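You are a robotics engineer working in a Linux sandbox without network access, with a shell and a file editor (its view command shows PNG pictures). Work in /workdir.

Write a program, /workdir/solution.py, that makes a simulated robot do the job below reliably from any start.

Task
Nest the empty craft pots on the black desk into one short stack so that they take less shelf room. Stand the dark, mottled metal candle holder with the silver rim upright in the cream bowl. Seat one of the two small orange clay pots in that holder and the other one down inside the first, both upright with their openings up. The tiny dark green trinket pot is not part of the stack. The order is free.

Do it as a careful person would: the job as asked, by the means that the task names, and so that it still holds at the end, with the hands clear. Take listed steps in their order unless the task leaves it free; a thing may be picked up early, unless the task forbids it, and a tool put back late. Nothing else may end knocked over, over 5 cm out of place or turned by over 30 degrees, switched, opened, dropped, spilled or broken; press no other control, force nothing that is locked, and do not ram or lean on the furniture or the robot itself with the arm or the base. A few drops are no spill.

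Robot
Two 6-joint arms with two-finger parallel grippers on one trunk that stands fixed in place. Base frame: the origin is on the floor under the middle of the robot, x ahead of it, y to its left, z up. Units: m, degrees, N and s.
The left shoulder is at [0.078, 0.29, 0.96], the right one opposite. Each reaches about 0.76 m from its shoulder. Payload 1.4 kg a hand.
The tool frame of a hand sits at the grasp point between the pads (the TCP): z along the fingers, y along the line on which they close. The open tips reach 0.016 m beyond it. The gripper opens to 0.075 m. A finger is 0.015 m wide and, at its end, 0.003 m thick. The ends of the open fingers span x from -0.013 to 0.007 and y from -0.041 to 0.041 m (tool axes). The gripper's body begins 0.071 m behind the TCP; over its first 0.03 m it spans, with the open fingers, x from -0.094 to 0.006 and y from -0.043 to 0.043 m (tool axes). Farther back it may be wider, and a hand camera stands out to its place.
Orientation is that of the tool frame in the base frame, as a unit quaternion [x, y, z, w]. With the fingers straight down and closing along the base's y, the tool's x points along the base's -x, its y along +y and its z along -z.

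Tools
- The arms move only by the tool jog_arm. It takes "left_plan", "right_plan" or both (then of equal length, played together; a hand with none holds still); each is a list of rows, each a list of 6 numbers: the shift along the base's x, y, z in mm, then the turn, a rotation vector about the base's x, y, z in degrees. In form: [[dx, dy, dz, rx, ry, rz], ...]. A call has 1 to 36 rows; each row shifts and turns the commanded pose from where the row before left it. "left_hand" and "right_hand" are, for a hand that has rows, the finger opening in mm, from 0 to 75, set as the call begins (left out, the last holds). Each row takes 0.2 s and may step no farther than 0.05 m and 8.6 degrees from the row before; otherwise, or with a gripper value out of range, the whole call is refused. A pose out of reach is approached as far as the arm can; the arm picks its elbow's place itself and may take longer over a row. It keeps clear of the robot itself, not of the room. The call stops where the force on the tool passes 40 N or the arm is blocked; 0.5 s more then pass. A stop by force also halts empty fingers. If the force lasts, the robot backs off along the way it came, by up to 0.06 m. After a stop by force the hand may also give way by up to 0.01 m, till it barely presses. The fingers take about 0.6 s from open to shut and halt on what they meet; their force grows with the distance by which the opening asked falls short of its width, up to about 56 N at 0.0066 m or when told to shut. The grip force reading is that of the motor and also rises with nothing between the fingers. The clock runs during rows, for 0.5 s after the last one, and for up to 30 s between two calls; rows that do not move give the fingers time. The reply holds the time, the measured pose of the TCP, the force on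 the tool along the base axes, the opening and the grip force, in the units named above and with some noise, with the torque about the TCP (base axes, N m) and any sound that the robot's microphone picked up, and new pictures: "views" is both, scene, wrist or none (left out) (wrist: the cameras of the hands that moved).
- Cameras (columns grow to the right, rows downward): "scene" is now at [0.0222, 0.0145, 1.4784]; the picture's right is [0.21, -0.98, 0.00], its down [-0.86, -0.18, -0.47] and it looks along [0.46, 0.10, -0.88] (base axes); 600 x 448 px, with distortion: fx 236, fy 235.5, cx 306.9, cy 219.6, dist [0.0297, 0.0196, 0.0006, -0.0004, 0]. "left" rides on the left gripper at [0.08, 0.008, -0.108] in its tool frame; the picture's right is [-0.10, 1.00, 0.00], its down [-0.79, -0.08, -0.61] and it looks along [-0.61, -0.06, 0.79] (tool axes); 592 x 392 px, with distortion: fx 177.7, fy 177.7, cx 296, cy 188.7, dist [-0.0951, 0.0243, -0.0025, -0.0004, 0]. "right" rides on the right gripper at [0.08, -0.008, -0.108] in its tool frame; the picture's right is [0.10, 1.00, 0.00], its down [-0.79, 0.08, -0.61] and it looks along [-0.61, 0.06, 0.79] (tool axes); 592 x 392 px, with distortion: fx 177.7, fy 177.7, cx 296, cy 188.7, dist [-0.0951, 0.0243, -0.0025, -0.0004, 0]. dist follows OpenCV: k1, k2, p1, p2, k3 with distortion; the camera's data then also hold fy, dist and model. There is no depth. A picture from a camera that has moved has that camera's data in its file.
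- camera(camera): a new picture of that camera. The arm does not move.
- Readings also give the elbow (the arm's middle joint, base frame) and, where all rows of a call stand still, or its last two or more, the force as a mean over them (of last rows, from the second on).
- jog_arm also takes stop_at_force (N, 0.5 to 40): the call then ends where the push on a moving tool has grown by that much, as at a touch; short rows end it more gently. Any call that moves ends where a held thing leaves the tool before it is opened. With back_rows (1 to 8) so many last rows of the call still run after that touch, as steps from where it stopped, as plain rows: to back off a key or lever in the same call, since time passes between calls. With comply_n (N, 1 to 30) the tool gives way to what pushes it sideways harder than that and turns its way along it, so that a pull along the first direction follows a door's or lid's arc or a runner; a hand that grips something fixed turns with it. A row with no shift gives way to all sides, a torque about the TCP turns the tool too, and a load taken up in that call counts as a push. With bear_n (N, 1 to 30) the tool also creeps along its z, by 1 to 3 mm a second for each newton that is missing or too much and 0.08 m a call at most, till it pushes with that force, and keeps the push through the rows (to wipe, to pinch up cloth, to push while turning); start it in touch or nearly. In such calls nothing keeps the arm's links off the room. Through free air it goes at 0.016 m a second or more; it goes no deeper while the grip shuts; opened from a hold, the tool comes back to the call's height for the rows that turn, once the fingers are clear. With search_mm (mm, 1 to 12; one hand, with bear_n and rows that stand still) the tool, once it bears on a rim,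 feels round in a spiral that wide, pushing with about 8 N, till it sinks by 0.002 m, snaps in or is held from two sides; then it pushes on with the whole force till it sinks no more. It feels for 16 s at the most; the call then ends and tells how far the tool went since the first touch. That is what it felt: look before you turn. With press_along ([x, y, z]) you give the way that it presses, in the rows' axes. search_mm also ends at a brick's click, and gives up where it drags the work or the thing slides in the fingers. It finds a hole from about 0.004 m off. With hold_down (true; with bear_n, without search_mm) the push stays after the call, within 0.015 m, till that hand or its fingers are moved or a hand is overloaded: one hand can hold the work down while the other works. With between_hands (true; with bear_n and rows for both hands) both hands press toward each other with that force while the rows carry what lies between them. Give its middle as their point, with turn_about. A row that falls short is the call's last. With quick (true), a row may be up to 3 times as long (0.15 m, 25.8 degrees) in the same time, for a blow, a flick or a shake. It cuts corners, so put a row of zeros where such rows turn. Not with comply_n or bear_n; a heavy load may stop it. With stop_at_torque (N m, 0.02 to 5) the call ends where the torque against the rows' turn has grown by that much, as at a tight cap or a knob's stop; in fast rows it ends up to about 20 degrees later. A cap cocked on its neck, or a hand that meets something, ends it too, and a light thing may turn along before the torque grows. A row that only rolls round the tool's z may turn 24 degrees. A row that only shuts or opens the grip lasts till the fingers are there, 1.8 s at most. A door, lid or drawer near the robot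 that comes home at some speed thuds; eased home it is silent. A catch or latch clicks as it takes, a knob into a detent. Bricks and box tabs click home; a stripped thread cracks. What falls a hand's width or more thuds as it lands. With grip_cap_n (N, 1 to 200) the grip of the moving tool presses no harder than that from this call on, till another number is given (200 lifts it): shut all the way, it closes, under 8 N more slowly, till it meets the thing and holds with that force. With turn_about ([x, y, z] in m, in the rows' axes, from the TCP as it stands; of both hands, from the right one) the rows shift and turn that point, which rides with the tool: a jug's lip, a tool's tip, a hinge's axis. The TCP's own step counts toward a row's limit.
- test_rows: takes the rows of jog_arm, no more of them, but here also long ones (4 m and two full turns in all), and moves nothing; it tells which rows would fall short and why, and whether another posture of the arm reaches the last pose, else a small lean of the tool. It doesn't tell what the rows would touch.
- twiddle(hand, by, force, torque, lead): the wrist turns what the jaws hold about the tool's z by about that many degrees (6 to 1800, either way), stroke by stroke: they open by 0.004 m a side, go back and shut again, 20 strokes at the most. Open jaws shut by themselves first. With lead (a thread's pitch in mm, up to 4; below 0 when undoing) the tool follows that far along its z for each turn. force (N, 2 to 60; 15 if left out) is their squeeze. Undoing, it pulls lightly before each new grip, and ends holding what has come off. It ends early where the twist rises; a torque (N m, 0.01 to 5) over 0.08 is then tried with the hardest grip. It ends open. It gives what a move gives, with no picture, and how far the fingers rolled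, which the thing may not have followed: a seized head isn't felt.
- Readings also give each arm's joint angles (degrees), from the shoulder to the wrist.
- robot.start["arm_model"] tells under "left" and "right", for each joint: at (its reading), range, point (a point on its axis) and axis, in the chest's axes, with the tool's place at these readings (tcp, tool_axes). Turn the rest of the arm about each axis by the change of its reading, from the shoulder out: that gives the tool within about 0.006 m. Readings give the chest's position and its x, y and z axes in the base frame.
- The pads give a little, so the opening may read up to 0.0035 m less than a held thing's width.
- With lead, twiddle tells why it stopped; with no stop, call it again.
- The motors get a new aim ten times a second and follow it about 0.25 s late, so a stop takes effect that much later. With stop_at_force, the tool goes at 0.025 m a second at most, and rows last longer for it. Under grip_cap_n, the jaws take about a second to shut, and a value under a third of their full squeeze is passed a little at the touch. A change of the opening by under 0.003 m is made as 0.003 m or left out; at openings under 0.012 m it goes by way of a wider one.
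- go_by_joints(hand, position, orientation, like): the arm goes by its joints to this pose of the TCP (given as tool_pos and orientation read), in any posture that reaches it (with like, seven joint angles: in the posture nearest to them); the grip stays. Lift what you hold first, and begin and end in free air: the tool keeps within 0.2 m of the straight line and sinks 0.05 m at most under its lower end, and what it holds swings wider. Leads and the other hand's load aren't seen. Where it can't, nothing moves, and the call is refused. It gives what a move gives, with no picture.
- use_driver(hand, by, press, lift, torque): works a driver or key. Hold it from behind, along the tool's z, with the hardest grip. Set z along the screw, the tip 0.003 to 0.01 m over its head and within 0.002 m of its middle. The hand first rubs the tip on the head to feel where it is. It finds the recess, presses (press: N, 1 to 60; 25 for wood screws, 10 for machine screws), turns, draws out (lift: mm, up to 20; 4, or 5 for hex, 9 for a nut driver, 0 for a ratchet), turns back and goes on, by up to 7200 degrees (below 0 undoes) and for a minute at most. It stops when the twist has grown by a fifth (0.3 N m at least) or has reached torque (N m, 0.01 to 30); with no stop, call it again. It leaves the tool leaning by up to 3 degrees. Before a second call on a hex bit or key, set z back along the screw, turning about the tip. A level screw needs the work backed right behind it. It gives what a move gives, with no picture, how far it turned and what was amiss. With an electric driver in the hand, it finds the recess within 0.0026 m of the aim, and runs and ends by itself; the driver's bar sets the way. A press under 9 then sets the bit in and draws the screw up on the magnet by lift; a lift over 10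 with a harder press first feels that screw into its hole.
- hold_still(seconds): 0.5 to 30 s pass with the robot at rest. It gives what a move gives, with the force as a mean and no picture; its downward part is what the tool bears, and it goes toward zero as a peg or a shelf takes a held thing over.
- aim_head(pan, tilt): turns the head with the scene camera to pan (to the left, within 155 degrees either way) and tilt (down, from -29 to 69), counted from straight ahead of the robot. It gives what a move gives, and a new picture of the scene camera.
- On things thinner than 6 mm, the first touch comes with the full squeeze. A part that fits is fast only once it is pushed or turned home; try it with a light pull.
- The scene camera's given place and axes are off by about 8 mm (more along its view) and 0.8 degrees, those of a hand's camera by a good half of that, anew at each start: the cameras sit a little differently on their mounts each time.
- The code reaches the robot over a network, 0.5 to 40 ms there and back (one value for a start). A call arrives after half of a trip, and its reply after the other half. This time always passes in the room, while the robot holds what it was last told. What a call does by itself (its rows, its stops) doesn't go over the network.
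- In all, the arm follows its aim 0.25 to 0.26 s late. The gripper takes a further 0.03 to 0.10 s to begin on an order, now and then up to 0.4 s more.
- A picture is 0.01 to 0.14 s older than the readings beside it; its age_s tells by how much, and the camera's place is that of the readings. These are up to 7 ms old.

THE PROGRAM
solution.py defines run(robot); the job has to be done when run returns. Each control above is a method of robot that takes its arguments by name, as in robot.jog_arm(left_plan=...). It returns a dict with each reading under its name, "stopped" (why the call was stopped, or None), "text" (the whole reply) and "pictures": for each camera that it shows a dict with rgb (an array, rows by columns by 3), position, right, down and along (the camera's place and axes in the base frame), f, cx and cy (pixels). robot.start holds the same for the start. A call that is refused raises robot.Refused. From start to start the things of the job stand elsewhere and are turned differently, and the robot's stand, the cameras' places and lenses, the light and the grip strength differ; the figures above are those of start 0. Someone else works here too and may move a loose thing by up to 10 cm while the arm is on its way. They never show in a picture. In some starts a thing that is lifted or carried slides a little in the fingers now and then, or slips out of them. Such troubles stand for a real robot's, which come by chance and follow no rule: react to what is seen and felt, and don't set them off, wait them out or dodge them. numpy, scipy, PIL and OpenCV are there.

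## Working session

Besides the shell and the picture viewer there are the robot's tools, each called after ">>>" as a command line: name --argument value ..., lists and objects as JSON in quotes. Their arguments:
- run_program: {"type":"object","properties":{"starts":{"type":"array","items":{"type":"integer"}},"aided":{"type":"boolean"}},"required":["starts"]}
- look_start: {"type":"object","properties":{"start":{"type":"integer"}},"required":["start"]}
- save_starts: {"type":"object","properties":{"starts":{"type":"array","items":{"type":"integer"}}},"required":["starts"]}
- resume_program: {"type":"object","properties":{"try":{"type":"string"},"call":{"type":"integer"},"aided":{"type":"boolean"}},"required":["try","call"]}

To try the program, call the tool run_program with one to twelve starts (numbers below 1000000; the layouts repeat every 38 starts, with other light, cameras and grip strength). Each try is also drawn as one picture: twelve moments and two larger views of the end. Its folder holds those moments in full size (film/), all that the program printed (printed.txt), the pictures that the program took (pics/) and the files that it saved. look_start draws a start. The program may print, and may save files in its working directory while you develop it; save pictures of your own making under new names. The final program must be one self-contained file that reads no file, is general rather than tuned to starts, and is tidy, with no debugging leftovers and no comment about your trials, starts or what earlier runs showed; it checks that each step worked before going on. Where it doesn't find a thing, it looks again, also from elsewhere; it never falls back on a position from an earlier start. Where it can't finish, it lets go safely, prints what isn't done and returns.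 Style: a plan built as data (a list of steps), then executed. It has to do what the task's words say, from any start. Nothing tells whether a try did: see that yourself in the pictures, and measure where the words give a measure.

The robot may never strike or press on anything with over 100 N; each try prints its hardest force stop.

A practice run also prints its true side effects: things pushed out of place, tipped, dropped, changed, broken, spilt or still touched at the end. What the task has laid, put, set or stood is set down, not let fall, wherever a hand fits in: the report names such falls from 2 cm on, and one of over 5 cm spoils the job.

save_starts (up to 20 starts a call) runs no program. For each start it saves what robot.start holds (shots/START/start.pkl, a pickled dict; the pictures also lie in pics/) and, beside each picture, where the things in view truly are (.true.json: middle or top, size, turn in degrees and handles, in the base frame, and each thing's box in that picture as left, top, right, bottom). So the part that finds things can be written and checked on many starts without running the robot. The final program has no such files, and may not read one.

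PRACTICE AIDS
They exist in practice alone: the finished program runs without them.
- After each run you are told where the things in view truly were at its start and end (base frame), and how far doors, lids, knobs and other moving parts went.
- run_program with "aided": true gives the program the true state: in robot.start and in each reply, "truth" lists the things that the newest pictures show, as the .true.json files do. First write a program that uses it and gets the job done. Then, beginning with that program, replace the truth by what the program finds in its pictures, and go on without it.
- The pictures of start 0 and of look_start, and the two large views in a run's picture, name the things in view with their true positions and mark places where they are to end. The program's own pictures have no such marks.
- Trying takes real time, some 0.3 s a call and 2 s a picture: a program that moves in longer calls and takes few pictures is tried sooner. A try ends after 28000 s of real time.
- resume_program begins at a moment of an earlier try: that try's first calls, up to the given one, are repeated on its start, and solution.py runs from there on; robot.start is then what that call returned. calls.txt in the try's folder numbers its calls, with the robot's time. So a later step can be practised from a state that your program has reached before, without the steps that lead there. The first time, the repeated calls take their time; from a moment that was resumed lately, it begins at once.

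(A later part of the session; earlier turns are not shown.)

View /workdir/v/sc0.png

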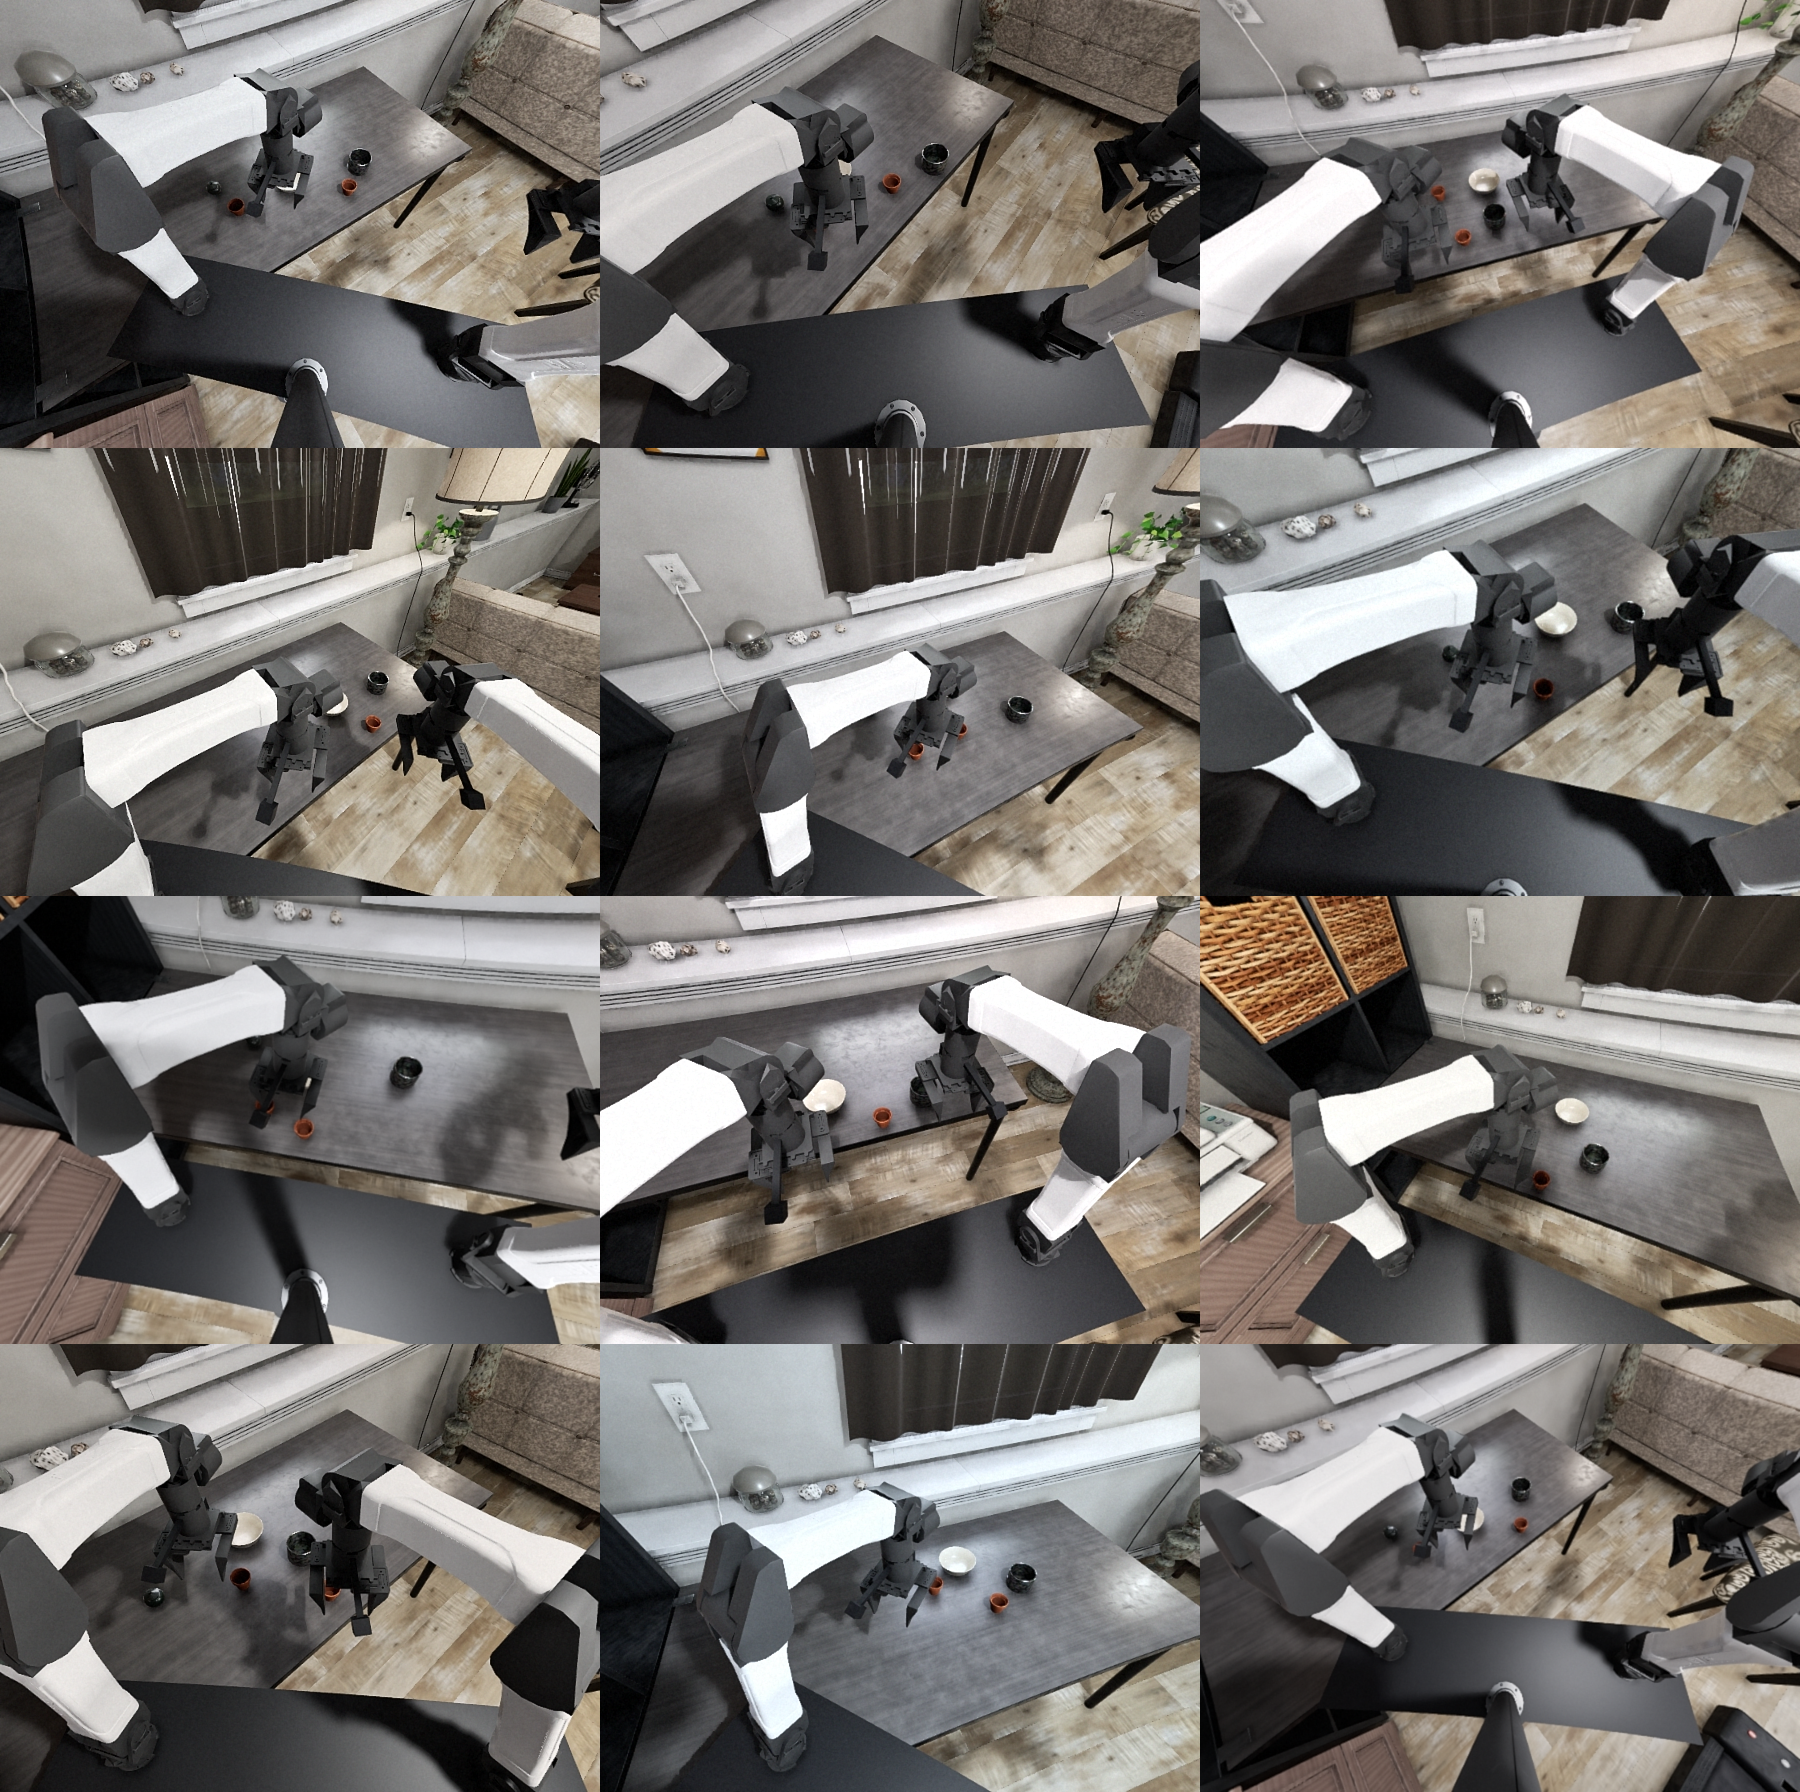

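```bash
cd /workdir; cat > kin.py <<'E'
import numpy as np
from scipy.spatial.transform import Rotation as Rot
class Arm:
    def __init__(s,start,side):
        m=start['arm_model'][side]
        k=[0,1,3,4,5,6]
        s.at=np.array(m['at'])[k]; s.rng=np.array(m['range'])[k]
        s.pt=np.array(m['point'])[k]+np.array(start['chest position']); s.ax=np.array(m['axis'])[k]
        s.ax/=np.linalg.norm(s.ax,axis=1)[:,None]
        s.tcp=np.array(m['tcp'])+np.array(start['chest position']); s.R0=Rot.from_matrix(np.array(m['tool_axes']).T).as_matrix()
    def fk(s,q):
        R=np.eye(3);t=np.zeros(3);P=[];A=[]
        for i in range(6):
            P.append(R@s.pt[i]+t);A.append(R@s.ax[i])
            Ri=Rot.from_rotvec(s.ax[i]*np.radians(q[i]-s.at[i])).as_matrix()
            t=t+R@(s.pt[i]-Ri@s.pt[i]);R=R@Ri
        return R@s.tcp+t,R@s.R0,np.array(P),np.array(A)
    def ik(s,p,R,q=None,n=60):
        q=s.at.copy() if q is None else np.array(q,float)
        for _ in range(n):
            x,Rx,P,A=s.fk(q)
            e=np.r_[p-x,0.2*Rot.from_matrix(R@Rx.T).as_rotvec()]
            if np.linalg.norm(e)<1e-4:break
            J=np.vstack([np.cross(A,x-P).T,0.2*A.T])
            d=np.degrees(np.linalg.solve(J.T@J+1e-4*np.eye(6),J.T@e))
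            d*=min(1,15/np.abs(d).max())
            q=np.clip(q+d,s.rng[:,0],s.rng[:,1])
        return q,np.linalg.norm(e)
def pose(yaw,tilt,roll=0):
    D=np.diag([-1.,1,-1])
    return (Rot.from_euler('z',yaw,degrees=True)*Rot.from_euler('y',-tilt,degrees=True)).as_matrix()@D@Rot.from_euler('z',roll,degrees=True).as_matrix()
if __name__=='__main__':
    import pickle
    d=pickle.load(open('shots/0/start.pkl','rb'))
    a=Arm(d,'left')
    print(a.fk(a.at)[:2])
    x,R,P,A=a.fk([0,0,90,0,90,0]);print(x,R,P,A,sep='\n')
    for roll in (0,90):
      for z in (0.78,0.82,0.87):
        out=[]
        for tilt in range(0,91,10):
            q=None;ok=[]
            for r in np.arange(0.25,0.85,0.005):
                q2,e=a.ik(np.array([0.06+r,0.3,z]),pose(0,tilt,roll),q)
                if e<1e-3: ok.append((r,q2));q=q2
            out.append(f'{tilt}:{ok[0][0]:.2f}-{ok[-1][0]:.3f}' if ok else '-')
        print(roll,z,*out)
    print(ok[-1])
E
python3 kin.py
```

```text
(array([0.2987, 0.1479, 0.993 ]), array([[-0.99997438,  0.00542566, -0.00467013],
       [ 0.00537395,  0.99992492,  0.01101284],
       [ 0.00472953,  0.01098746, -0.99992845]]))
[0.56542466 0.3001616  1.2400504 ]
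[[-1.08637915e-04 -1.56001851e-04  9.99999982e-01]
 [ 1.51279958e-05  9.99999988e-01  1.56003495e-04]
 [-9.99999994e-01  1.51449434e-05 -1.08635553e-04]]
[[0.0601     0.3001     0.9192    ]
 [0.08014794 0.30008584 0.9601    ]
 [0.08011091 0.3000943  1.22406479]
 [0.32510591 0.30013951 1.28408027]
 [0.39914343 0.30011419 1.32360969]
 [0.43441179 0.30011977 1.284054  ]]
[[ 0.00000000e+00  0.00000000e+00 -1.00000000e+00]
 [-5.99761060e-05  9.99999998e-01  0.00000000e+00]
 [-5.99761060e-05  9.99999998e-01  9.88487276e-18]
 [-5.99761060e-05  9.99999998e-01  4.94691268e-18]
 [ 4.99059977e-05 -4.78150201e-05  9.99999998e-01]
 [-9.99999980e-01 -1.43312866e-04  1.38571802e-04]]
0 0.78 0:0.25-0.490 10:0.25-0.530 20:0.25-0.575 30:0.25-0.615 40:0.25-0.655 50:0.26-0.690 60:0.29-0.720 70:0.39-0.745 80:0.49-0.755 90:0.57-0.755
0 0.82 0:0.25-0.480 10:0.25-0.525 20:0.25-0.565 30:0.25-0.610 40:0.25-0.650 50:0.25-0.690 60:0.29-0.720 70:0.34-0.745 80:0.46-0.760 90:0.55-0.765
0 0.87 0:0.25-0.465 10:0.25-0.510 20:0.25-0.555 30:0.25-0.600 40:0.25-0.640 50:0.25-0.680 60:0.26-0.715 70:0.31-0.745 80:0.37-0.765 90:0.51-0.775
90 0.78 0:0.25-0.530 10:0.25-0.570 20:0.25-0.615 30:0.25-0.655 40:0.26-0.690 50:0.28-0.715 60:0.35-0.740 70:0.44-0.750 80:0.52-0.750 90:0.59-0.740
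90 0.82 0:0.25-0.525 10:0.25-0.565 20:0.25-0.610 30:0.25-0.650 40:0.25-0.685 50:0.29-0.715 60:0.31-0.740 70:0.41-0.755 80:0.50-0.760 90:0.57-0.755
90 0.87 0:0.25-0.510 10:0.25-0.555 20:0.25-0.600 30:0.25-0.640 40:0.25-0.680 50:0.25-0.715 60:0.30-0.740 70:0.33-0.760 80:0.45-0.770 90:0.55-0.765
(np.float64(0.7650000000000005), array([  4.21428348,  94.9805475 ,  24.23673196, -29.22183439,
        94.20374589, -89.99870103]))
```

```bash
cd /workdir; cat > lay.py <<'E'
import json,numpy as np
def layout(s):
    T={}
    for c in ['scene','left','right']:
        for t in json.load(open(f'shots/{s}/pics/000_{c}.true.json'))['things']:
            T[(t['name'],tuple(t['centre']))]=t
    g=lambda n:[np.array(k[1]) for k in sorted(T) if k[0]==n]
    return dict(bowl=g('sorting bowl')[0],holder=g('votive holder')[0],pots=g('small clay pot'),trinket=g('trinket pot'))
if __name__=='__main__':
  for s in range(38):
    L=layout(s)
    f=lambda p:'%.2f/%.2f'%(np.hypot(p[0]-.06,p[1]-.3),np.hypot(p[0]-.06,p[1]+.3))
    print(s,'bowl',f(L['bowl']),'holder',f(L['holder']),'pots',f(L['pots'][0]),f(L['pots'][1]))
E
python3 lay.py
cat > solution.py <<'E'
import numpy as np, pickle
from scipy.spatial.transform import Rotation as Rot
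def pose(yaw,tilt,roll=0):
    D=np.diag([-1.,1,-1])
    return (Rot.from_euler('z',yaw,degrees=True)*Rot.from_euler('y',-tilt,degrees=True)).as_matrix()@D@Rot.from_euler('z',roll,degrees=True).as_matrix()
def run(robot):
    s=robot.start
    print(s.get('truth'))
    cmd={h:[np.array(s[h+'_tool_pos']),Rot.from_quat(s[h+'_orientation']).as_matrix()] for h in('left','right')}
    log=[]
    def go(h,p,R,views='wrist',**k):
        p=np.array(p,float)
        d=p-cmd[h][0];r=Rot.from_matrix(R@cmd[h][1].T).as_rotvec(degrees=True)
        n=int(max(np.linalg.norm(d)/0.025,np.linalg.norm(r)/6))+1
        rows=[list(np.r_[d*1000,r]/n)]*n+[[0]*6]*2
        o=robot.jog_arm(**{h+'_plan':rows},views=views,**k)
        cmd[h]=[p,R]
        print('go',h,p,'err',np.round(np.array(o[h+'_tool_pos'])-p,4),np.round(Rot.from_matrix(Rot.from_quat(o[h+'_orientation']).as_matrix()@R.T).as_rotvec(degrees=True),1),o[h+'_ft_force'],o['stopped'],o['t'])
        log.append(o);return o
    T=s['truth'];T=T['things'] if isinstance(T,dict) else T
    g=lambda n:[np.array(t['centre']) for t in T if t['name']==n]
    go('left',[0.25,0.5,1.0],pose(30,0),views='none')
    go('right',[0.25,-0.5,1.0],pose(-30,0),views='none')
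    o=robot.aim_head(pan=0,tilt=52);log.append(o);print(o['text'])
    b=g('sorting bowl')[0];v=g('votive holder')[0];P=g('small clay pot')
    def yaw(h,p):return np.degrees(np.arctan2(p[1]-(0.3 if h=='left' else -0.3),p[0]-0.06))
    def look(h,p,tilt,dz,back=0,**k):
        y=yaw(h,p);u=np.array([np.cos(np.radians(y)),np.sin(np.radians(y)),0])
        return go(h,p+[0,0,dz]-back*u,pose(y,tilt),**k)
    p=max(P,key=lambda p:p[1])
    look('left',p,0,0.12);o=look('left',p,0,0.05);print(o['text'])
    look('left',p,30,0.05);look('left',p,45,0.03,0.05);look('left',p,30,0.1)
    look('left',b,30,0.1);look('left',b,30,0.05);look('left',b,30,0.05,left_hand=0);look('left',b,30,0.05,left_hand=30);look('left',b,30,0.15,left_hand=75)
    go('left',[0.25,0.5,1.0],pose(30,0),views='none')
    look('right',v,30,0.15);look('right',v,30,0.07);look('right',v,50,0.07);look('right',v,60,0.03,0.08);look('right',v,30,0.15,0.08)
    pickle.dump(log,open('log.pkl','wb'))
E
```

```text
0 bowl 0.49/0.68 holder 0.70/0.65 pots 0.32/0.71 0.58/0.55
1 bowl 0.57/0.71 holder 0.74/0.57 pots 0.39/0.61 0.59/0.55
2 bowl 0.75/0.66 holder 0.60/0.49 pots 0.48/0.51 0.66/0.73
3 bowl 0.69/0.69 holder 0.90/0.77 pots 0.71/0.56 0.60/0.72
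4 bowl 0.71/0.84 holder 0.79/0.69 pots 0.40/0.61 0.56/0.62
5 bowl 0.67/0.65 holder 0.83/0.64 pots 0.47/0.44 0.47/0.66
6 bowl 0.50/0.62 holder 0.72/0.52 pots 0.35/0.46 0.33/0.59
7 bowl 0.61/0.66 holder 0.74/0.50 pots 0.59/0.48 0.51/0.71
8 bowl 0.72/0.74 holder 0.62/0.52 pots 0.42/0.49 0.44/0.70
9 bowl 0.56/0.78 holder 0.56/0.62 pots 0.50/0.46 0.40/0.64
10 bowl 0.70/0.85 holder 0.78/0.76 pots 0.56/0.76 0.64/0.66
11 bowl 0.50/0.70 holder 0.73/0.73 pots 0.34/0.73 0.58/0.56
12 bowl 0.68/0.75 holder 0.87/0.76 pots 0.62/0.61 0.74/0.62
13 bowl 0.54/0.82 holder 0.74/0.71 pots 0.33/0.69 0.48/0.46
14 bowl 0.70/0.77 holder 0.68/0.46 pots 0.62/0.57 0.63/0.82
15 bowl 0.61/0.83 holder 0.67/0.74 pots 0.37/0.76 0.52/0.55
16 bowl 0.64/0.61 holder 0.61/0.43 pots 0.42/0.54 0.53/0.74
17 bowl 0.57/0.57 holder 0.72/0.54 pots 0.38/0.48 0.44/0.75
18 bowl 0.64/0.76 holder 0.87/0.73 pots 0.55/0.56 0.66/0.59
19 bowl 0.69/0.84 holder 0.86/0.76 pots 0.54/0.60 0.64/0.57
20 bowl 0.64/0.65 holder 0.66/0.46 pots 0.41/0.45 0.45/0.71
21 bowl 0.64/0.72 holder 0.74/0.57 pots 0.38/0.66 0.47/0.51
22 bowl 0.55/0.69 holder 0.67/0.52 pots 0.45/0.47 0.46/0.76
23 bowl 0.69/0.65 holder 0.73/0.42 pots 0.62/0.43 0.57/0.69
24 bowl 0.63/0.75 holder 0.64/0.61 pots 0.49/0.59 0.74/0.57
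25 bowl 0.61/0.69 holder 0.81/0.62 pots 0.50/0.45 0.69/0.44
26 bowl 0.56/0.72 holder 0.75/0.51 pots 0.37/0.62 0.63/0.55
27 bowl 0.47/0.54 holder 0.74/0.46 pots 0.40/0.72 0.60/0.45
28 bowl 0.64/0.69 holder 0.67/0.54 pots 0.53/0.40 0.43/0.61
29 bowl 0.69/0.72 holder 0.75/0.58 pots 0.48/0.61 0.59/0.55
30 bowl 0.57/0.54 holder 0.65/0.36 pots 0.42/0.44 0.64/0.73
31 bowl 0.70/0.71 holder 0.78/0.62 pots 0.42/0.65 0.54/0.56
32 bowl 0.69/0.71 holder 0.66/0.39 pots 0.43/0.64 0.52/0.60
33 bowl 0.73/0.77 holder 0.67/0.48 pots 0.50/0.49 0.44/0.65
34 bowl 0.71/0.66 holder 0.66/0.47 pots 0.48/0.49 0.59/0.74
35 bowl 0.70/0.73 holder 0.75/0.61 pots 0.52/0.61 0.58/0.75
36 bowl 0.77/0.68 holder 0.66/0.45 pots 0.44/0.47 0.41/0.61
37 bowl 0.70/0.73 holder 0.74/0.56 pots 0.66/0.42 0.55/0.63
```

>>> run_program --starts '[27]' --aided true

```text
start 27: the program ran to its end; ended at 43 s after 19 calls; force stops 0; side effects: none; picture: runs/003_start27/film.png
truly, at the start (base frame, m): votive holder middle [0.521, -0.278, 0.771], turned -50.0 degrees; sorting bowl middle [0.467, 0.059, 0.762], turned -91.0 degrees; small clay pot middle [0.48, -0.128, 0.763], turned -81.0 degrees; small clay pot middle [0.46, 0.297, 0.763], turned -34.0 degrees; trinket pot lid middle [0.63, 0.249, 0.781], turned -90.0 degrees
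truly, at the end (base frame, m): votive holder middle [0.521, -0.278, 0.771], turned -50.0 degrees; sorting bowl middle [0.467, 0.059, 0.762], turned -91.0 degrees; small clay pot middle [0.48, -0.128, 0.763], turned -81.0 degrees; small clay pot middle [0.46, 0.297, 0.763], turned -34.0 degrees
0.  -1.   0.1] [-5.9, 0.4, -0.7] None 11.2
go left [0.46  0.297 0.813] err [0.0017 0.0024 0.0061] [-0.  -0.8  0.2] [-0.3, -0.7, 1.6] None 12.8
t: 12.8
left_tool_pos: [0.4617, 0.2994, 0.8191]
left_orientation: [0.002, 1.0, 0.0, 0.007]
left_ft_force: [-0.3, -0.7, 1.6]
left_mean force: [0.36, 0.06, 2.09]
left_ft_torque: [-0.02, 0.0, -0.01]
left_opening: 0.0749
left_finger_force: 0.1
left_joint angles: [0.1, 44.7, 0.0, 79.4, 55.1, 90.0, -0.2]
left_elbow: [0.266, 0.3002, 1.148]
right_tool_pos: [0.2497, -0.4989, 1.0006]
right_orientation: [0.254, 0.967, -0.002, 0.001]
right_ft_force: [-0.4, 2.5, -0.1]
right_mean force: [-1.15, 1.68, -0.66]
right_ft_torque: [-0.02, 0.01, -0.01]
right_opening: 0.0749
right_finger_force: 0.1
right_joint angles: [-44.0, 9.7, 0.0, 89.3, 80.8, 90.1, -14.6]
right_elbow: [0.107, -0.3451, 1.2199]
left joints allow a turn about the tool's z of: [120.0, -120.0]
chest position: [-0.0, -0.0001, 0.9601]
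chest axes: [[1.0, 0.0, 0.0], [0.0, 1.0, 0.0], [0.0, 0.0, 1.0]]
head pan, tilt: [0.1, 52.0]
go left [0.46  0.297 0.813] err [-0.0022  0.0022 -0.0036] [ 0.3  1.  -0.1] [4.2, 1.5, -2.7] None 14.7
go left [0.41000141 0.29737499 0.793     ] err [ 0.0006  0.001  -0.0024] [0.2 0.5 0. ] [2.8, 1.4, -1.3] None 16.2
go left [0.46  0.297 0.863] err [-0.0013  0.0016  0.0005] [ 0.1 -0.3  0.2] [-2.7, -0.1, -0.3] None 18.0
go left [0.467 0.059 0.862] err [0.0007 0.0027 0.0039] [-0.5 -0.4  0.7] [-4.3, 2.0, -0.2] None 20.9
go left [0.467 0.059 0.812] err [0.0034 0.0007 0.0077] [-0.5 -0.5  0.5] [0.3, -0.6, 2.8] None 22.3
go left [0.467 0.059 0.812] err [0.0027 0.001  0.0065] [-0.3 -0.4  0.3] [-0.2, 0.2, 2.0] None 24.0
go left [0.467 0.059 0.812] err [0.0023 0.0012 0.006 ] [-0.3 -0.4  0.3] [-1.9, 1.6, 1.4] None 25.4
go left [0.467 0.059 0.912] err [-0.0011  0.0032 -0.0089] [0.5 0.8 0.2] [0.5, -0.3, -1.5] None 27.1
go left [0.25 0.5  1.  ] err [-0.0021  0.001   0.0003] [-0.  -0.4  0.1] [-2.6, -2.2, -1.7] None 32.1
go right [ 0.521 -0.278  0.921] err [-0.0033 -0.0009 -0.0001] [0.2 0.5 0.1] [-4.6, -0.8, 0.1] None 36.0
go right [ 0.521 -0.278  0.841] err [ 0.002  -0.0009  0.0057] [ 0.2 -0.5  0. ] [0.3, -0.4, 1.6] None 37.7
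go right [ 0.521 -0.278  0.841] err [-0.0001 -0.0012 -0.0053] [-0.3  1.   0. ] [4.0, 0.1, -2.6] None 39.5
go right [ 0.44109094 -0.28181345  0.801     ] err [ 0.0032 -0.0001  0.0016] [-0.3 -0.4  0. ] [1.3, 0.0, 3.1] None 41.2
go right [ 0.44109094 -0.28181345  0.921     ] err [-0.001  -0.0007  0.0001] [-0.2 -0.5 -0.2] [-3.4, -1.6, -0.6] None 43.2
```

```bash
cd /workdir; ls runs/003_start27 runs/003_start27/pics | head -60; head -c 1500 runs/003_start27/printed.txt; cat runs/003_start27/calls.txt | cut -c1-150 | head -5
cat > mont.py <<'E'
import sys
from PIL import Image,ImageDraw
def mont(files,out,cols=3,crop=None,scale=1):
    ims=[Image.open(f).convert('RGB') if isinstance(f,str) else Image.fromarray(f) for f in files]
    if crop: ims=[i.crop(crop) for i in ims]
    if scale!=1: ims=[i.resize((int(i.width*scale),int(i.height*scale)),Image.BICUBIC) for i in ims]
    w=max(i.width for i in ims);h=max(i.height for i in ims)
    W=Image.new('RGB',(w*cols,h*((len(ims)+cols-1)//cols)))
    for k,i in enumerate(ims):
        W.paste(i,((k%cols)*w,(k//cols)*h))
        if isinstance(files[k],str): ImageDraw.Draw(W).text(((k%cols)*w+2,(k//cols)*h+2),files[k].split('/')[-1],fill=(255,255,0))
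    W.save(out)
if __name__=='__main__':
    mont(sys.argv[3:],sys.argv[1],int(sys.argv[2]))
E
python3 -c "
from mont import mont;import glob
f=sorted(glob.glob('runs/003_start27/pics/*.png'));print(f)
f=[x for x in f if '000_' not in x and 'scene' not in x]
mont(f,'v/a.png',4,crop=(146,60,446,330),scale=1.5)
"
```

```text
runs/003_start27:
calls.txt
film
film.png
log.pkl
pics
printed.txt
solution.py

runs/003_start27/pics:
000_left.json
000_left.png
000_right.json
000_right.png
000_scene.json
000_scene.png
004_scene.json
004_scene.png
005_left.json
005_left.png
006_left.json
006_left.png
008_left.json
008_left.png
009_left.json
009_left.png
010_left.json
010_left.png
012_left.json
012_left.png
013_left.json
013_left.png
014_left.json
014_left.png
016_left.json
016_left.png
017_left.json
017_left.png
020_right.json
020_right.png
021_right.json
021_right.png
023_right.json
023_right.png
024_right.json
024_right.png
025_right.json
025_right.png
[{'name': 'votive holder', 'centre': [0.521, -0.278, 0.771], 'size': [0.084, 0.084, 0.062], 'yaw': -50.0, 'tilt': 0, 'foot_top_z': [0.74, 0.802]}, {'name': 'sorting bowl', 'centre': [0.467, 0.059, 0.762], 'size': [0.128, 0.122, 0.043], 'yaw': -91.0, 'tilt': 0, 'foot_top_z': [0.74, 0.783]}, {'name': 'small clay pot', 'centre': [0.48, -0.128, 0.763], 'size': [0.054, 0.047, 0.047], 'yaw': -81.0, 'tilt': 0, 'foot_top_z': [0.74, 0.787]}, {'name': 'small clay pot', 'centre': [0.46, 0.297, 0.763], 'size': [0.054, 0.047, 0.047], 'yaw': -34.0, 'tilt': 0, 'foot_top_z': [0.74, 0.787]}, {'name': 'trinket pot lid', 'centre': [0.63, 0.249, 0.781], 'size': [0.038, 0.038, 0.021], 'yaw': -90.0, 'tilt': 0, 'foot_top_z': [0.771, 0.792]}]
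go left [0.25 0.5  1.  ] err [-0.0016  0.0001  0.0005] [ 0.5 -0.1  0.1] [-1.9, -2.9, -1.8] None 4.6
go right [ 0.25 -0.5   1.  ] err [-0.0003  0.0013  0.0005] [-0.3 -0.1  0.6] [-0.7, 2.5, -0.4] None 6.5
t: 7.7
left_tool_pos: [0.2484, 0.5001, 1.0006]
left_orientation: [-0.26, 0.966, 0.004, 0.002]
left_ft_force: [-2.3, -3.0, -1.9]
left_ft_torque: [0.06, 0.01, 0.05]
left_opening: 0.0749
left_finger_force: 0.0
left_joint angles: [-44.3, 9.6, 0.0, 89.4, 80.5, 90.3, -14.2]
left_elbow: [0.1059, 0.3449, 1.2202]
right_tool_pos: [0.2497, -0.4987, 1.0006]
right_orientation: [0.254, 0.967, -0.002, 0.001]
right_ft_force: [-0.7, 2.5, -1.6]
right_ft_torque: [-0.07, 0.02, 0.01]
right_opening: 0.0749
right_finger_force: 0.2
right_joint angles: [-44.0, 9.7, 0.0, 89.3, 80.8, 90.11 4.6 s jog_arm
2 6.5 s jog_arm
3 7.7 s aim_head
4 11.2 s jog_arm
5 12.8 s jog_arm
['runs/003_start27/pics/000_left.png', 'runs/003_start27/pics/000_right.png', 'runs/003_start27/pics/000_scene.png', 'runs/003_start27/pics/004_scene.png', 'runs/003_start27/pics/005_left.png', 'runs/003_start27/pics/006_left.png', 'runs/003_start27/pics/008_left.png', 'runs/003_start27/pics/009_left.png', 'runs/003_start27/pics/010_left.png', 'runs/003_start27/pics/012_left.png', 'runs/003_start27/pics/013_left.png', 'runs/003_start27/pics/014_left.png', 'runs/003_start27/pics/016_left.png', 'runs/003_start27/pics/017_left.png', 'runs/003_start27/pics/020_right.png', 'runs/003_start27/pics/021_right.png', 'runs/003_start27/pics/023_right.png', 'runs/003_start27/pics/024_right.png', 'runs/003_start27/pics/025_right.png']
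```

View /workdir/v/a.png

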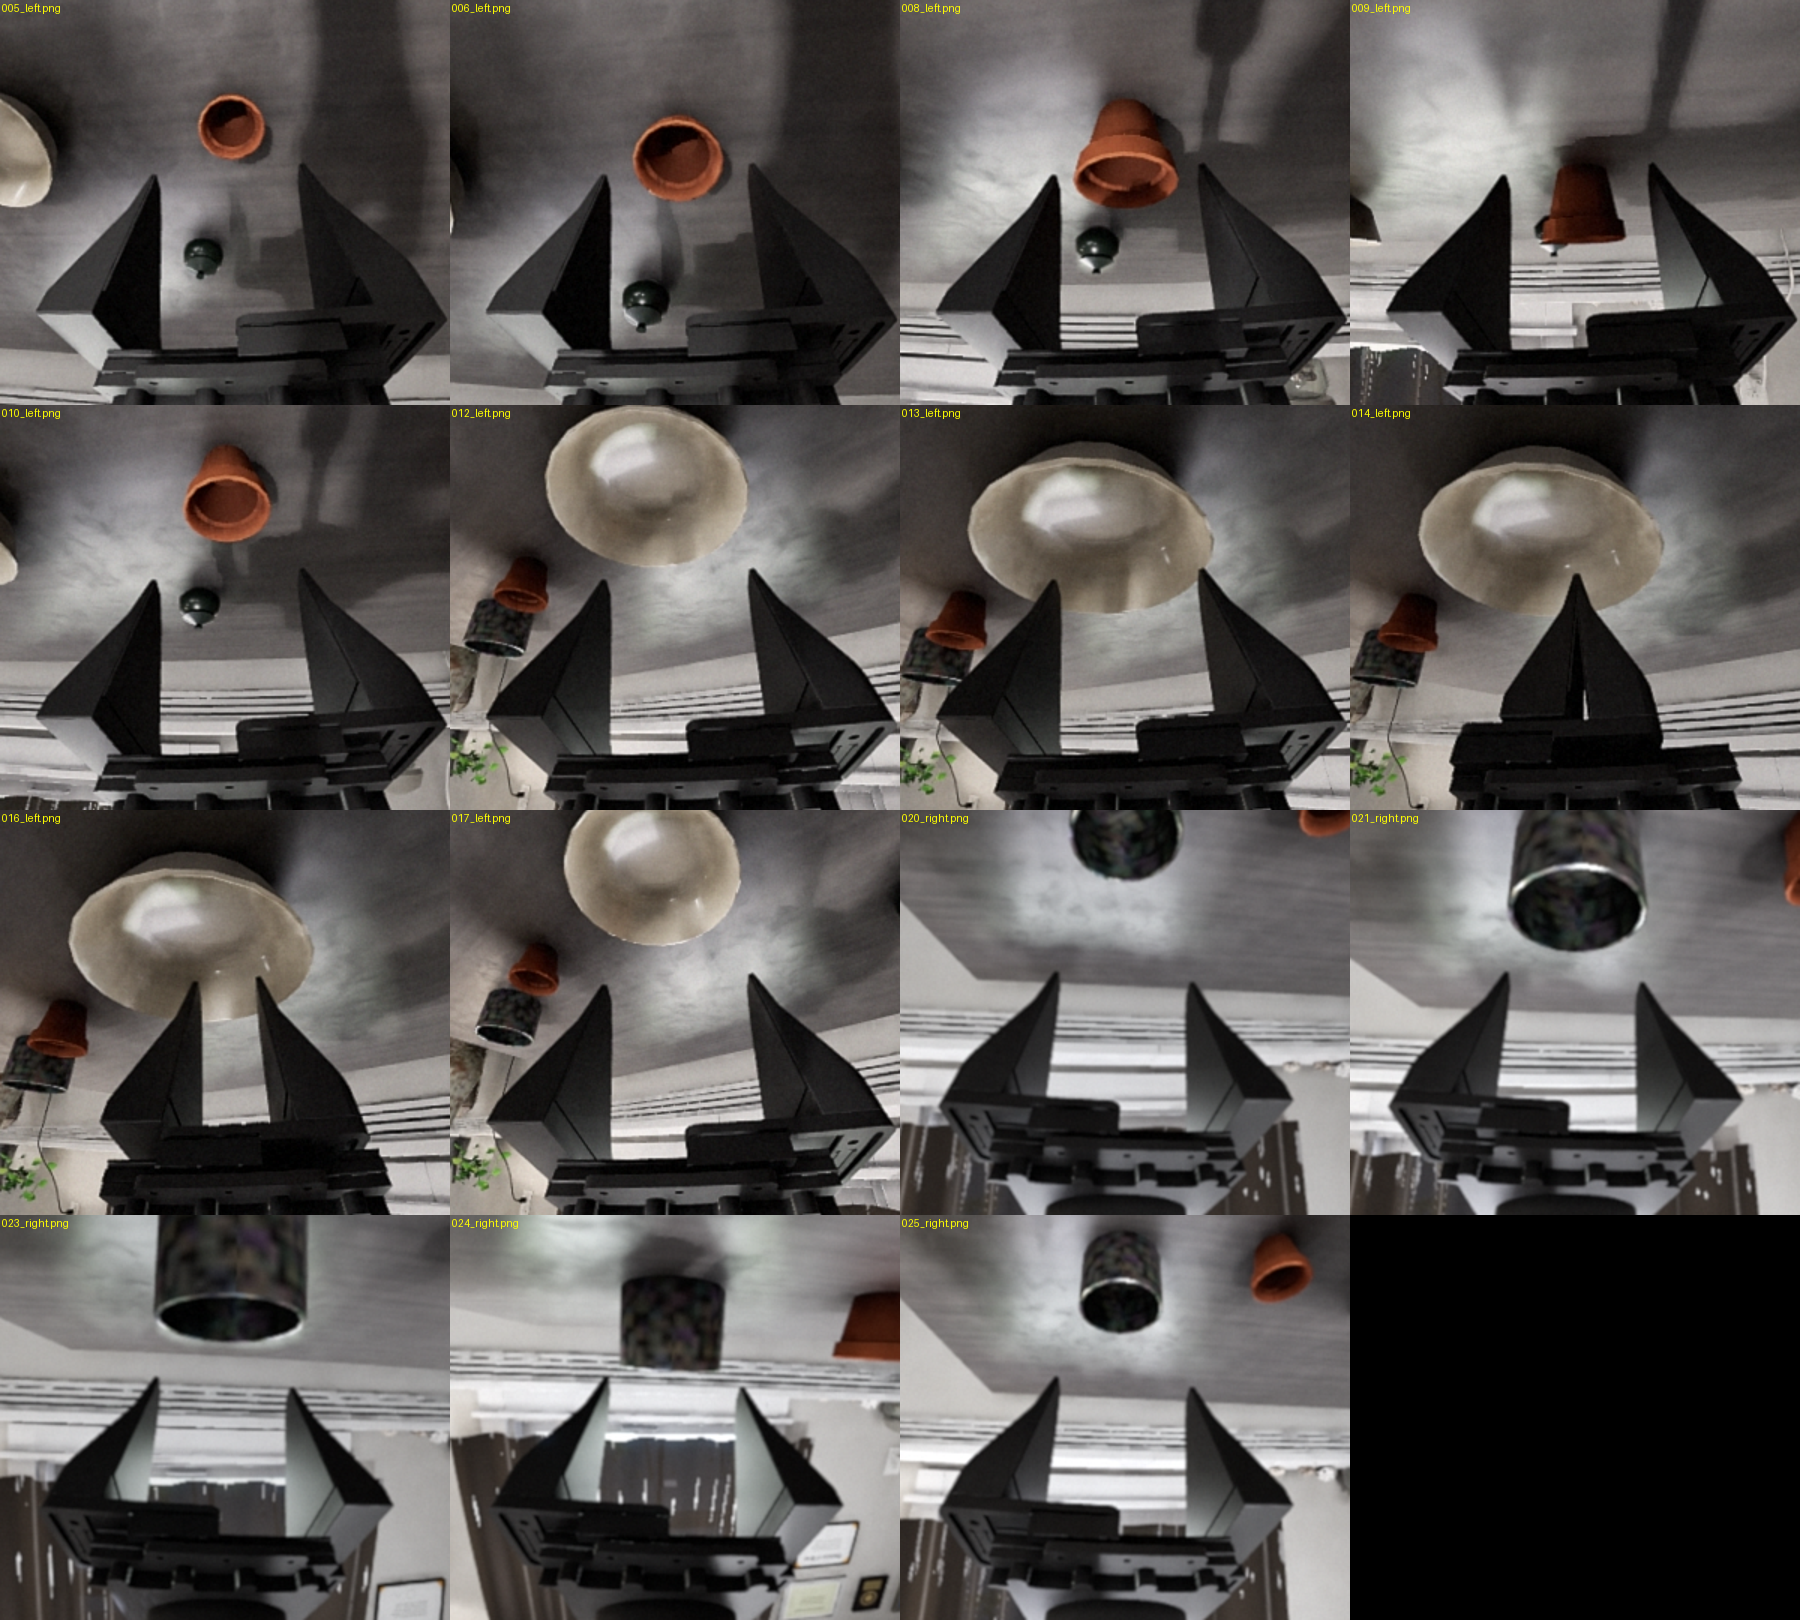

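View /workdir/runs/003_start27/film.png

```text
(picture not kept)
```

```bash
cd /workdir; python3 -c "
from PIL import Image
P='runs/003_start27/pics/'
L=[('006_left',(298,165)),('008_left',(296,162)),('009_left',(302,195)),('010_left',(297,120)),('021_right',(298,100)),('024_right',(294,132)),('025_right',(293,105)),('004_scene',(350,250))]
W=Image.new('RGB',(1600,800))
for k,(n,(x,y)) in enumerate(L):
    r=45 if k<4 else 60
    W.paste(Image.open(P+n+'.png').crop((x-r,y-r,x+r,y+r)).resize((400,400),Image.BICUBIC).point(lambda v:255*(v/255)**0.7),((k%4)*400,(k//4)*400))
W.save('v/a.png')
import pickle
log=pickle.load(open('runs/003_start27/log.pkl','rb'))
print(log[3].keys());print(log[3]['truth'])
"
```

```text
dict_keys(['stopped', 'text', 't', 'left_tool_pos', 'left_orientation', 'left_ft_force', 'left_mean force', 'left_ft_torque', 'left_opening', 'left_finger_force', 'left_joint angles', 'left_elbow', 'right_tool_pos', 'right_orientation', 'right_ft_force', 'right_mean force', 'right_ft_torque', 'right_opening', 'right_finger_force', 'right_joint angles', 'right_elbow', "left joints allow a turn about the tool's z of", 'chest position', 'chest axes', 'head pan, tilt', 'truth', 'pictures'])
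[{'name': 'votive holder', 'centre': [0.521, -0.278, 0.771], 'size': [0.084, 0.084, 0.062], 'yaw': -50.0, 'tilt': 0, 'foot_top_z': [0.74, 0.802]}, {'name': 'sorting bowl', 'centre': [0.467, 0.059, 0.762], 'size': [0.128, 0.122, 0.043], 'yaw': -91.0, 'tilt': 0, 'foot_top_z': [0.74, 0.783]}, {'name': 'small clay pot', 'centre': [0.48, -0.128, 0.763], 'size': [0.054, 0.047, 0.047], 'yaw': -81.0, 'tilt': 0, 'foot_top_z': [0.74, 0.787]}, {'name': 'small clay pot', 'centre': [0.46, 0.297, 0.763], 'size': [0.054, 0.047, 0.047], 'yaw': -34.0, 'tilt': 0, 'foot_top_z': [0.74, 0.787]}, {'name': 'trinket pot lid', 'centre': [0.63, 0.249, 0.781], 'size': [0.038, 0.038, 0.021], 'yaw': -90.0, 'tilt': 0, 'foot_top_z': [0.771, 0.792]}, {'name': 'trinket pot', 'centre': [0.63, 0.249, 0.757], 'size': [0.052, 0.052, 0.034], 'yaw': -90.0, 'tilt': 0, 'foot_top_z': [0.74, 0.774]}]
```

View /workdir/v/a.png

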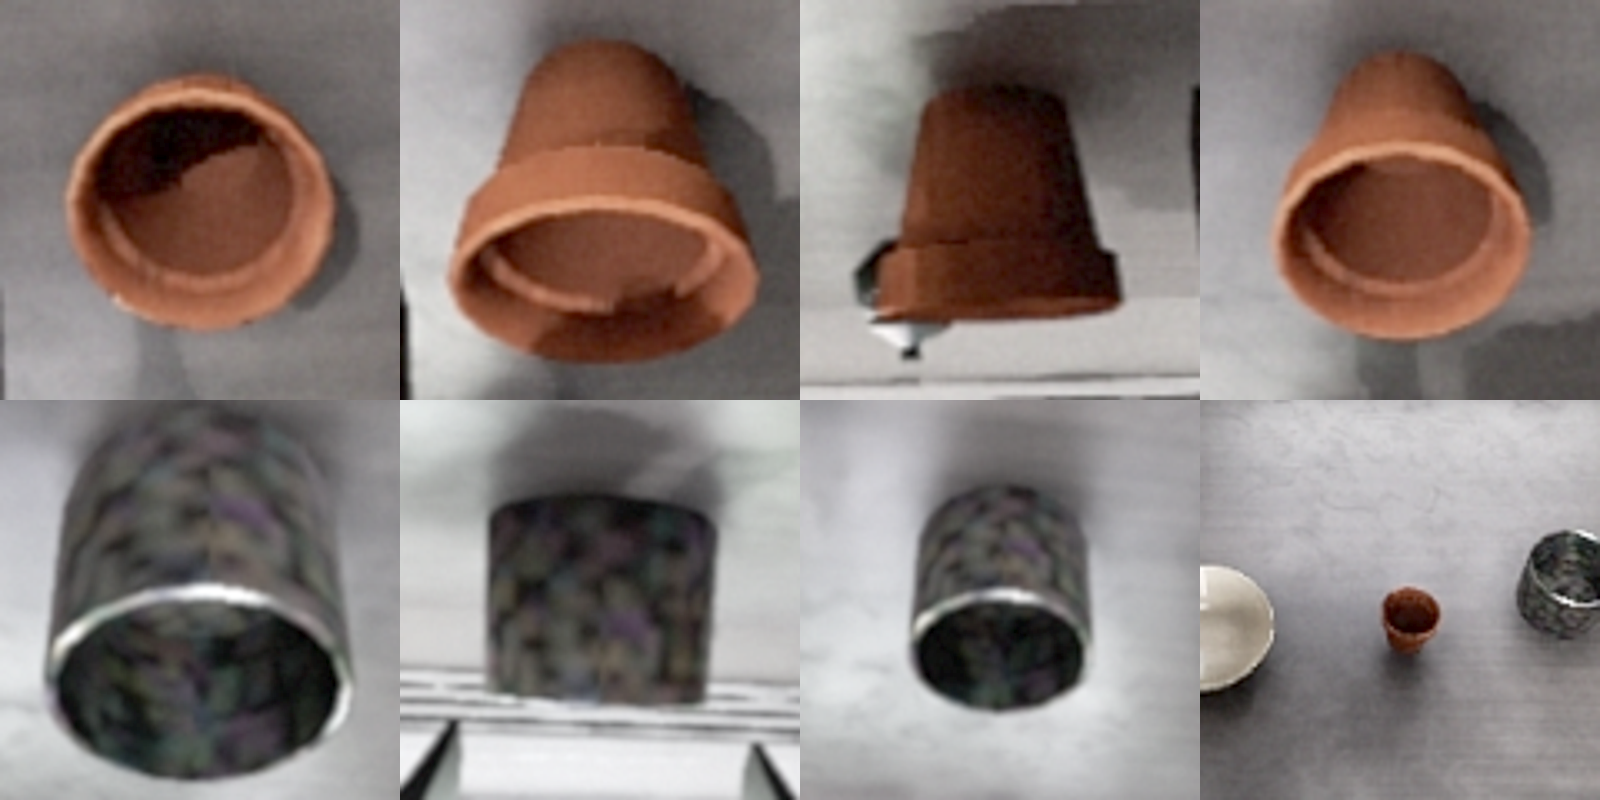

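```bash
cd /workdir; cat > cam.py <<'E'
import numpy as np,cv2
from scipy.spatial.transform import Rotation as Rot
class Cam:
    def __init__(s,p):
        s.rgb=p['rgb'];s.pos=np.array(p['position'],float)
        s.R=Rot.from_matrix(np.array([p['right'],p['down'],p['along']]).T).as_matrix()
        s.K=np.array([[p['f'],0,p['cx']],[0,p['fy'],p['cy']],[0,0,1.]]);s.dist=np.array(p['dist'],float)
    def px(s,X):
        c=(np.asarray(X)-s.pos)@s.R
        z=np.maximum(c[...,2],1e-3);x=c[...,0]/z;y=c[...,1]/z
        k1,k2,p1,p2,k3=s.dist;r=x*x+y*y;g=1+r*(k1+r*(k2+r*k3))
        return np.stack([s.K[0,0]*(x*g+2*p1*x*y+p2*(r+2*x*x))+s.K[0,2],s.K[1,1]*(y*g+p1*(r+2*y*y)+2*p2*x*y)+s.K[1,2]],-1)
    def ray(s,uv):
        n=cv2.undistortPointsIter(np.asarray(uv,float).reshape(-1,1,2),s.K,s.dist,None,None,(3,40,1e-6)).reshape(-1,2)
        return np.c_[n,np.ones(len(n))]@s.R.T
def ring(c,a,b,z,yaw=0,n=48):
    t=np.linspace(0,2*np.pi,n,endpoint=False);y=np.radians(yaw)
    u=a*np.cos(t);v=b*np.sin(t)
    return np.c_[c[0]+u*np.cos(y)-v*np.sin(y),c[1]+u*np.sin(y)+v*np.cos(y),np.full(n,z)]
def draw(im,px,col,S=1):
    cv2.polylines(im,[np.clip(((px+.5)*S-.5)*16,-1e6,1e6).astype(np.int32)],True,col,1,cv2.LINE_AA,4)
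E
cat > t1.py <<'E'
import pickle
from cam import *
from mont import mont
log=pickle.load(open('runs/003_start27/log.pkl','rb'))
ims=[]
for o in log:
    for n,p in o['pictures'].items():
        c=Cam(p);im=c.rgb.copy()
        for t in o['truth']:
            a,b,_=np.array(t['size'])/2
            for z,k in zip(t['foot_top_z'],({'small clay pot':.6,'sorting bowl':.5}.get(t['name'],1),1)):
                draw(im,c.px(ring(t['centre'],a*k,b*k,z,t['yaw'])),(0,255,0))
        ims.append(im)
mont([ims[i] for i in (0,1,2,3,6,7,11,12,14)],'v/a.png',3,crop=(46,0,546,300))
E
python3 t1.py
```

```text
(no output)
```

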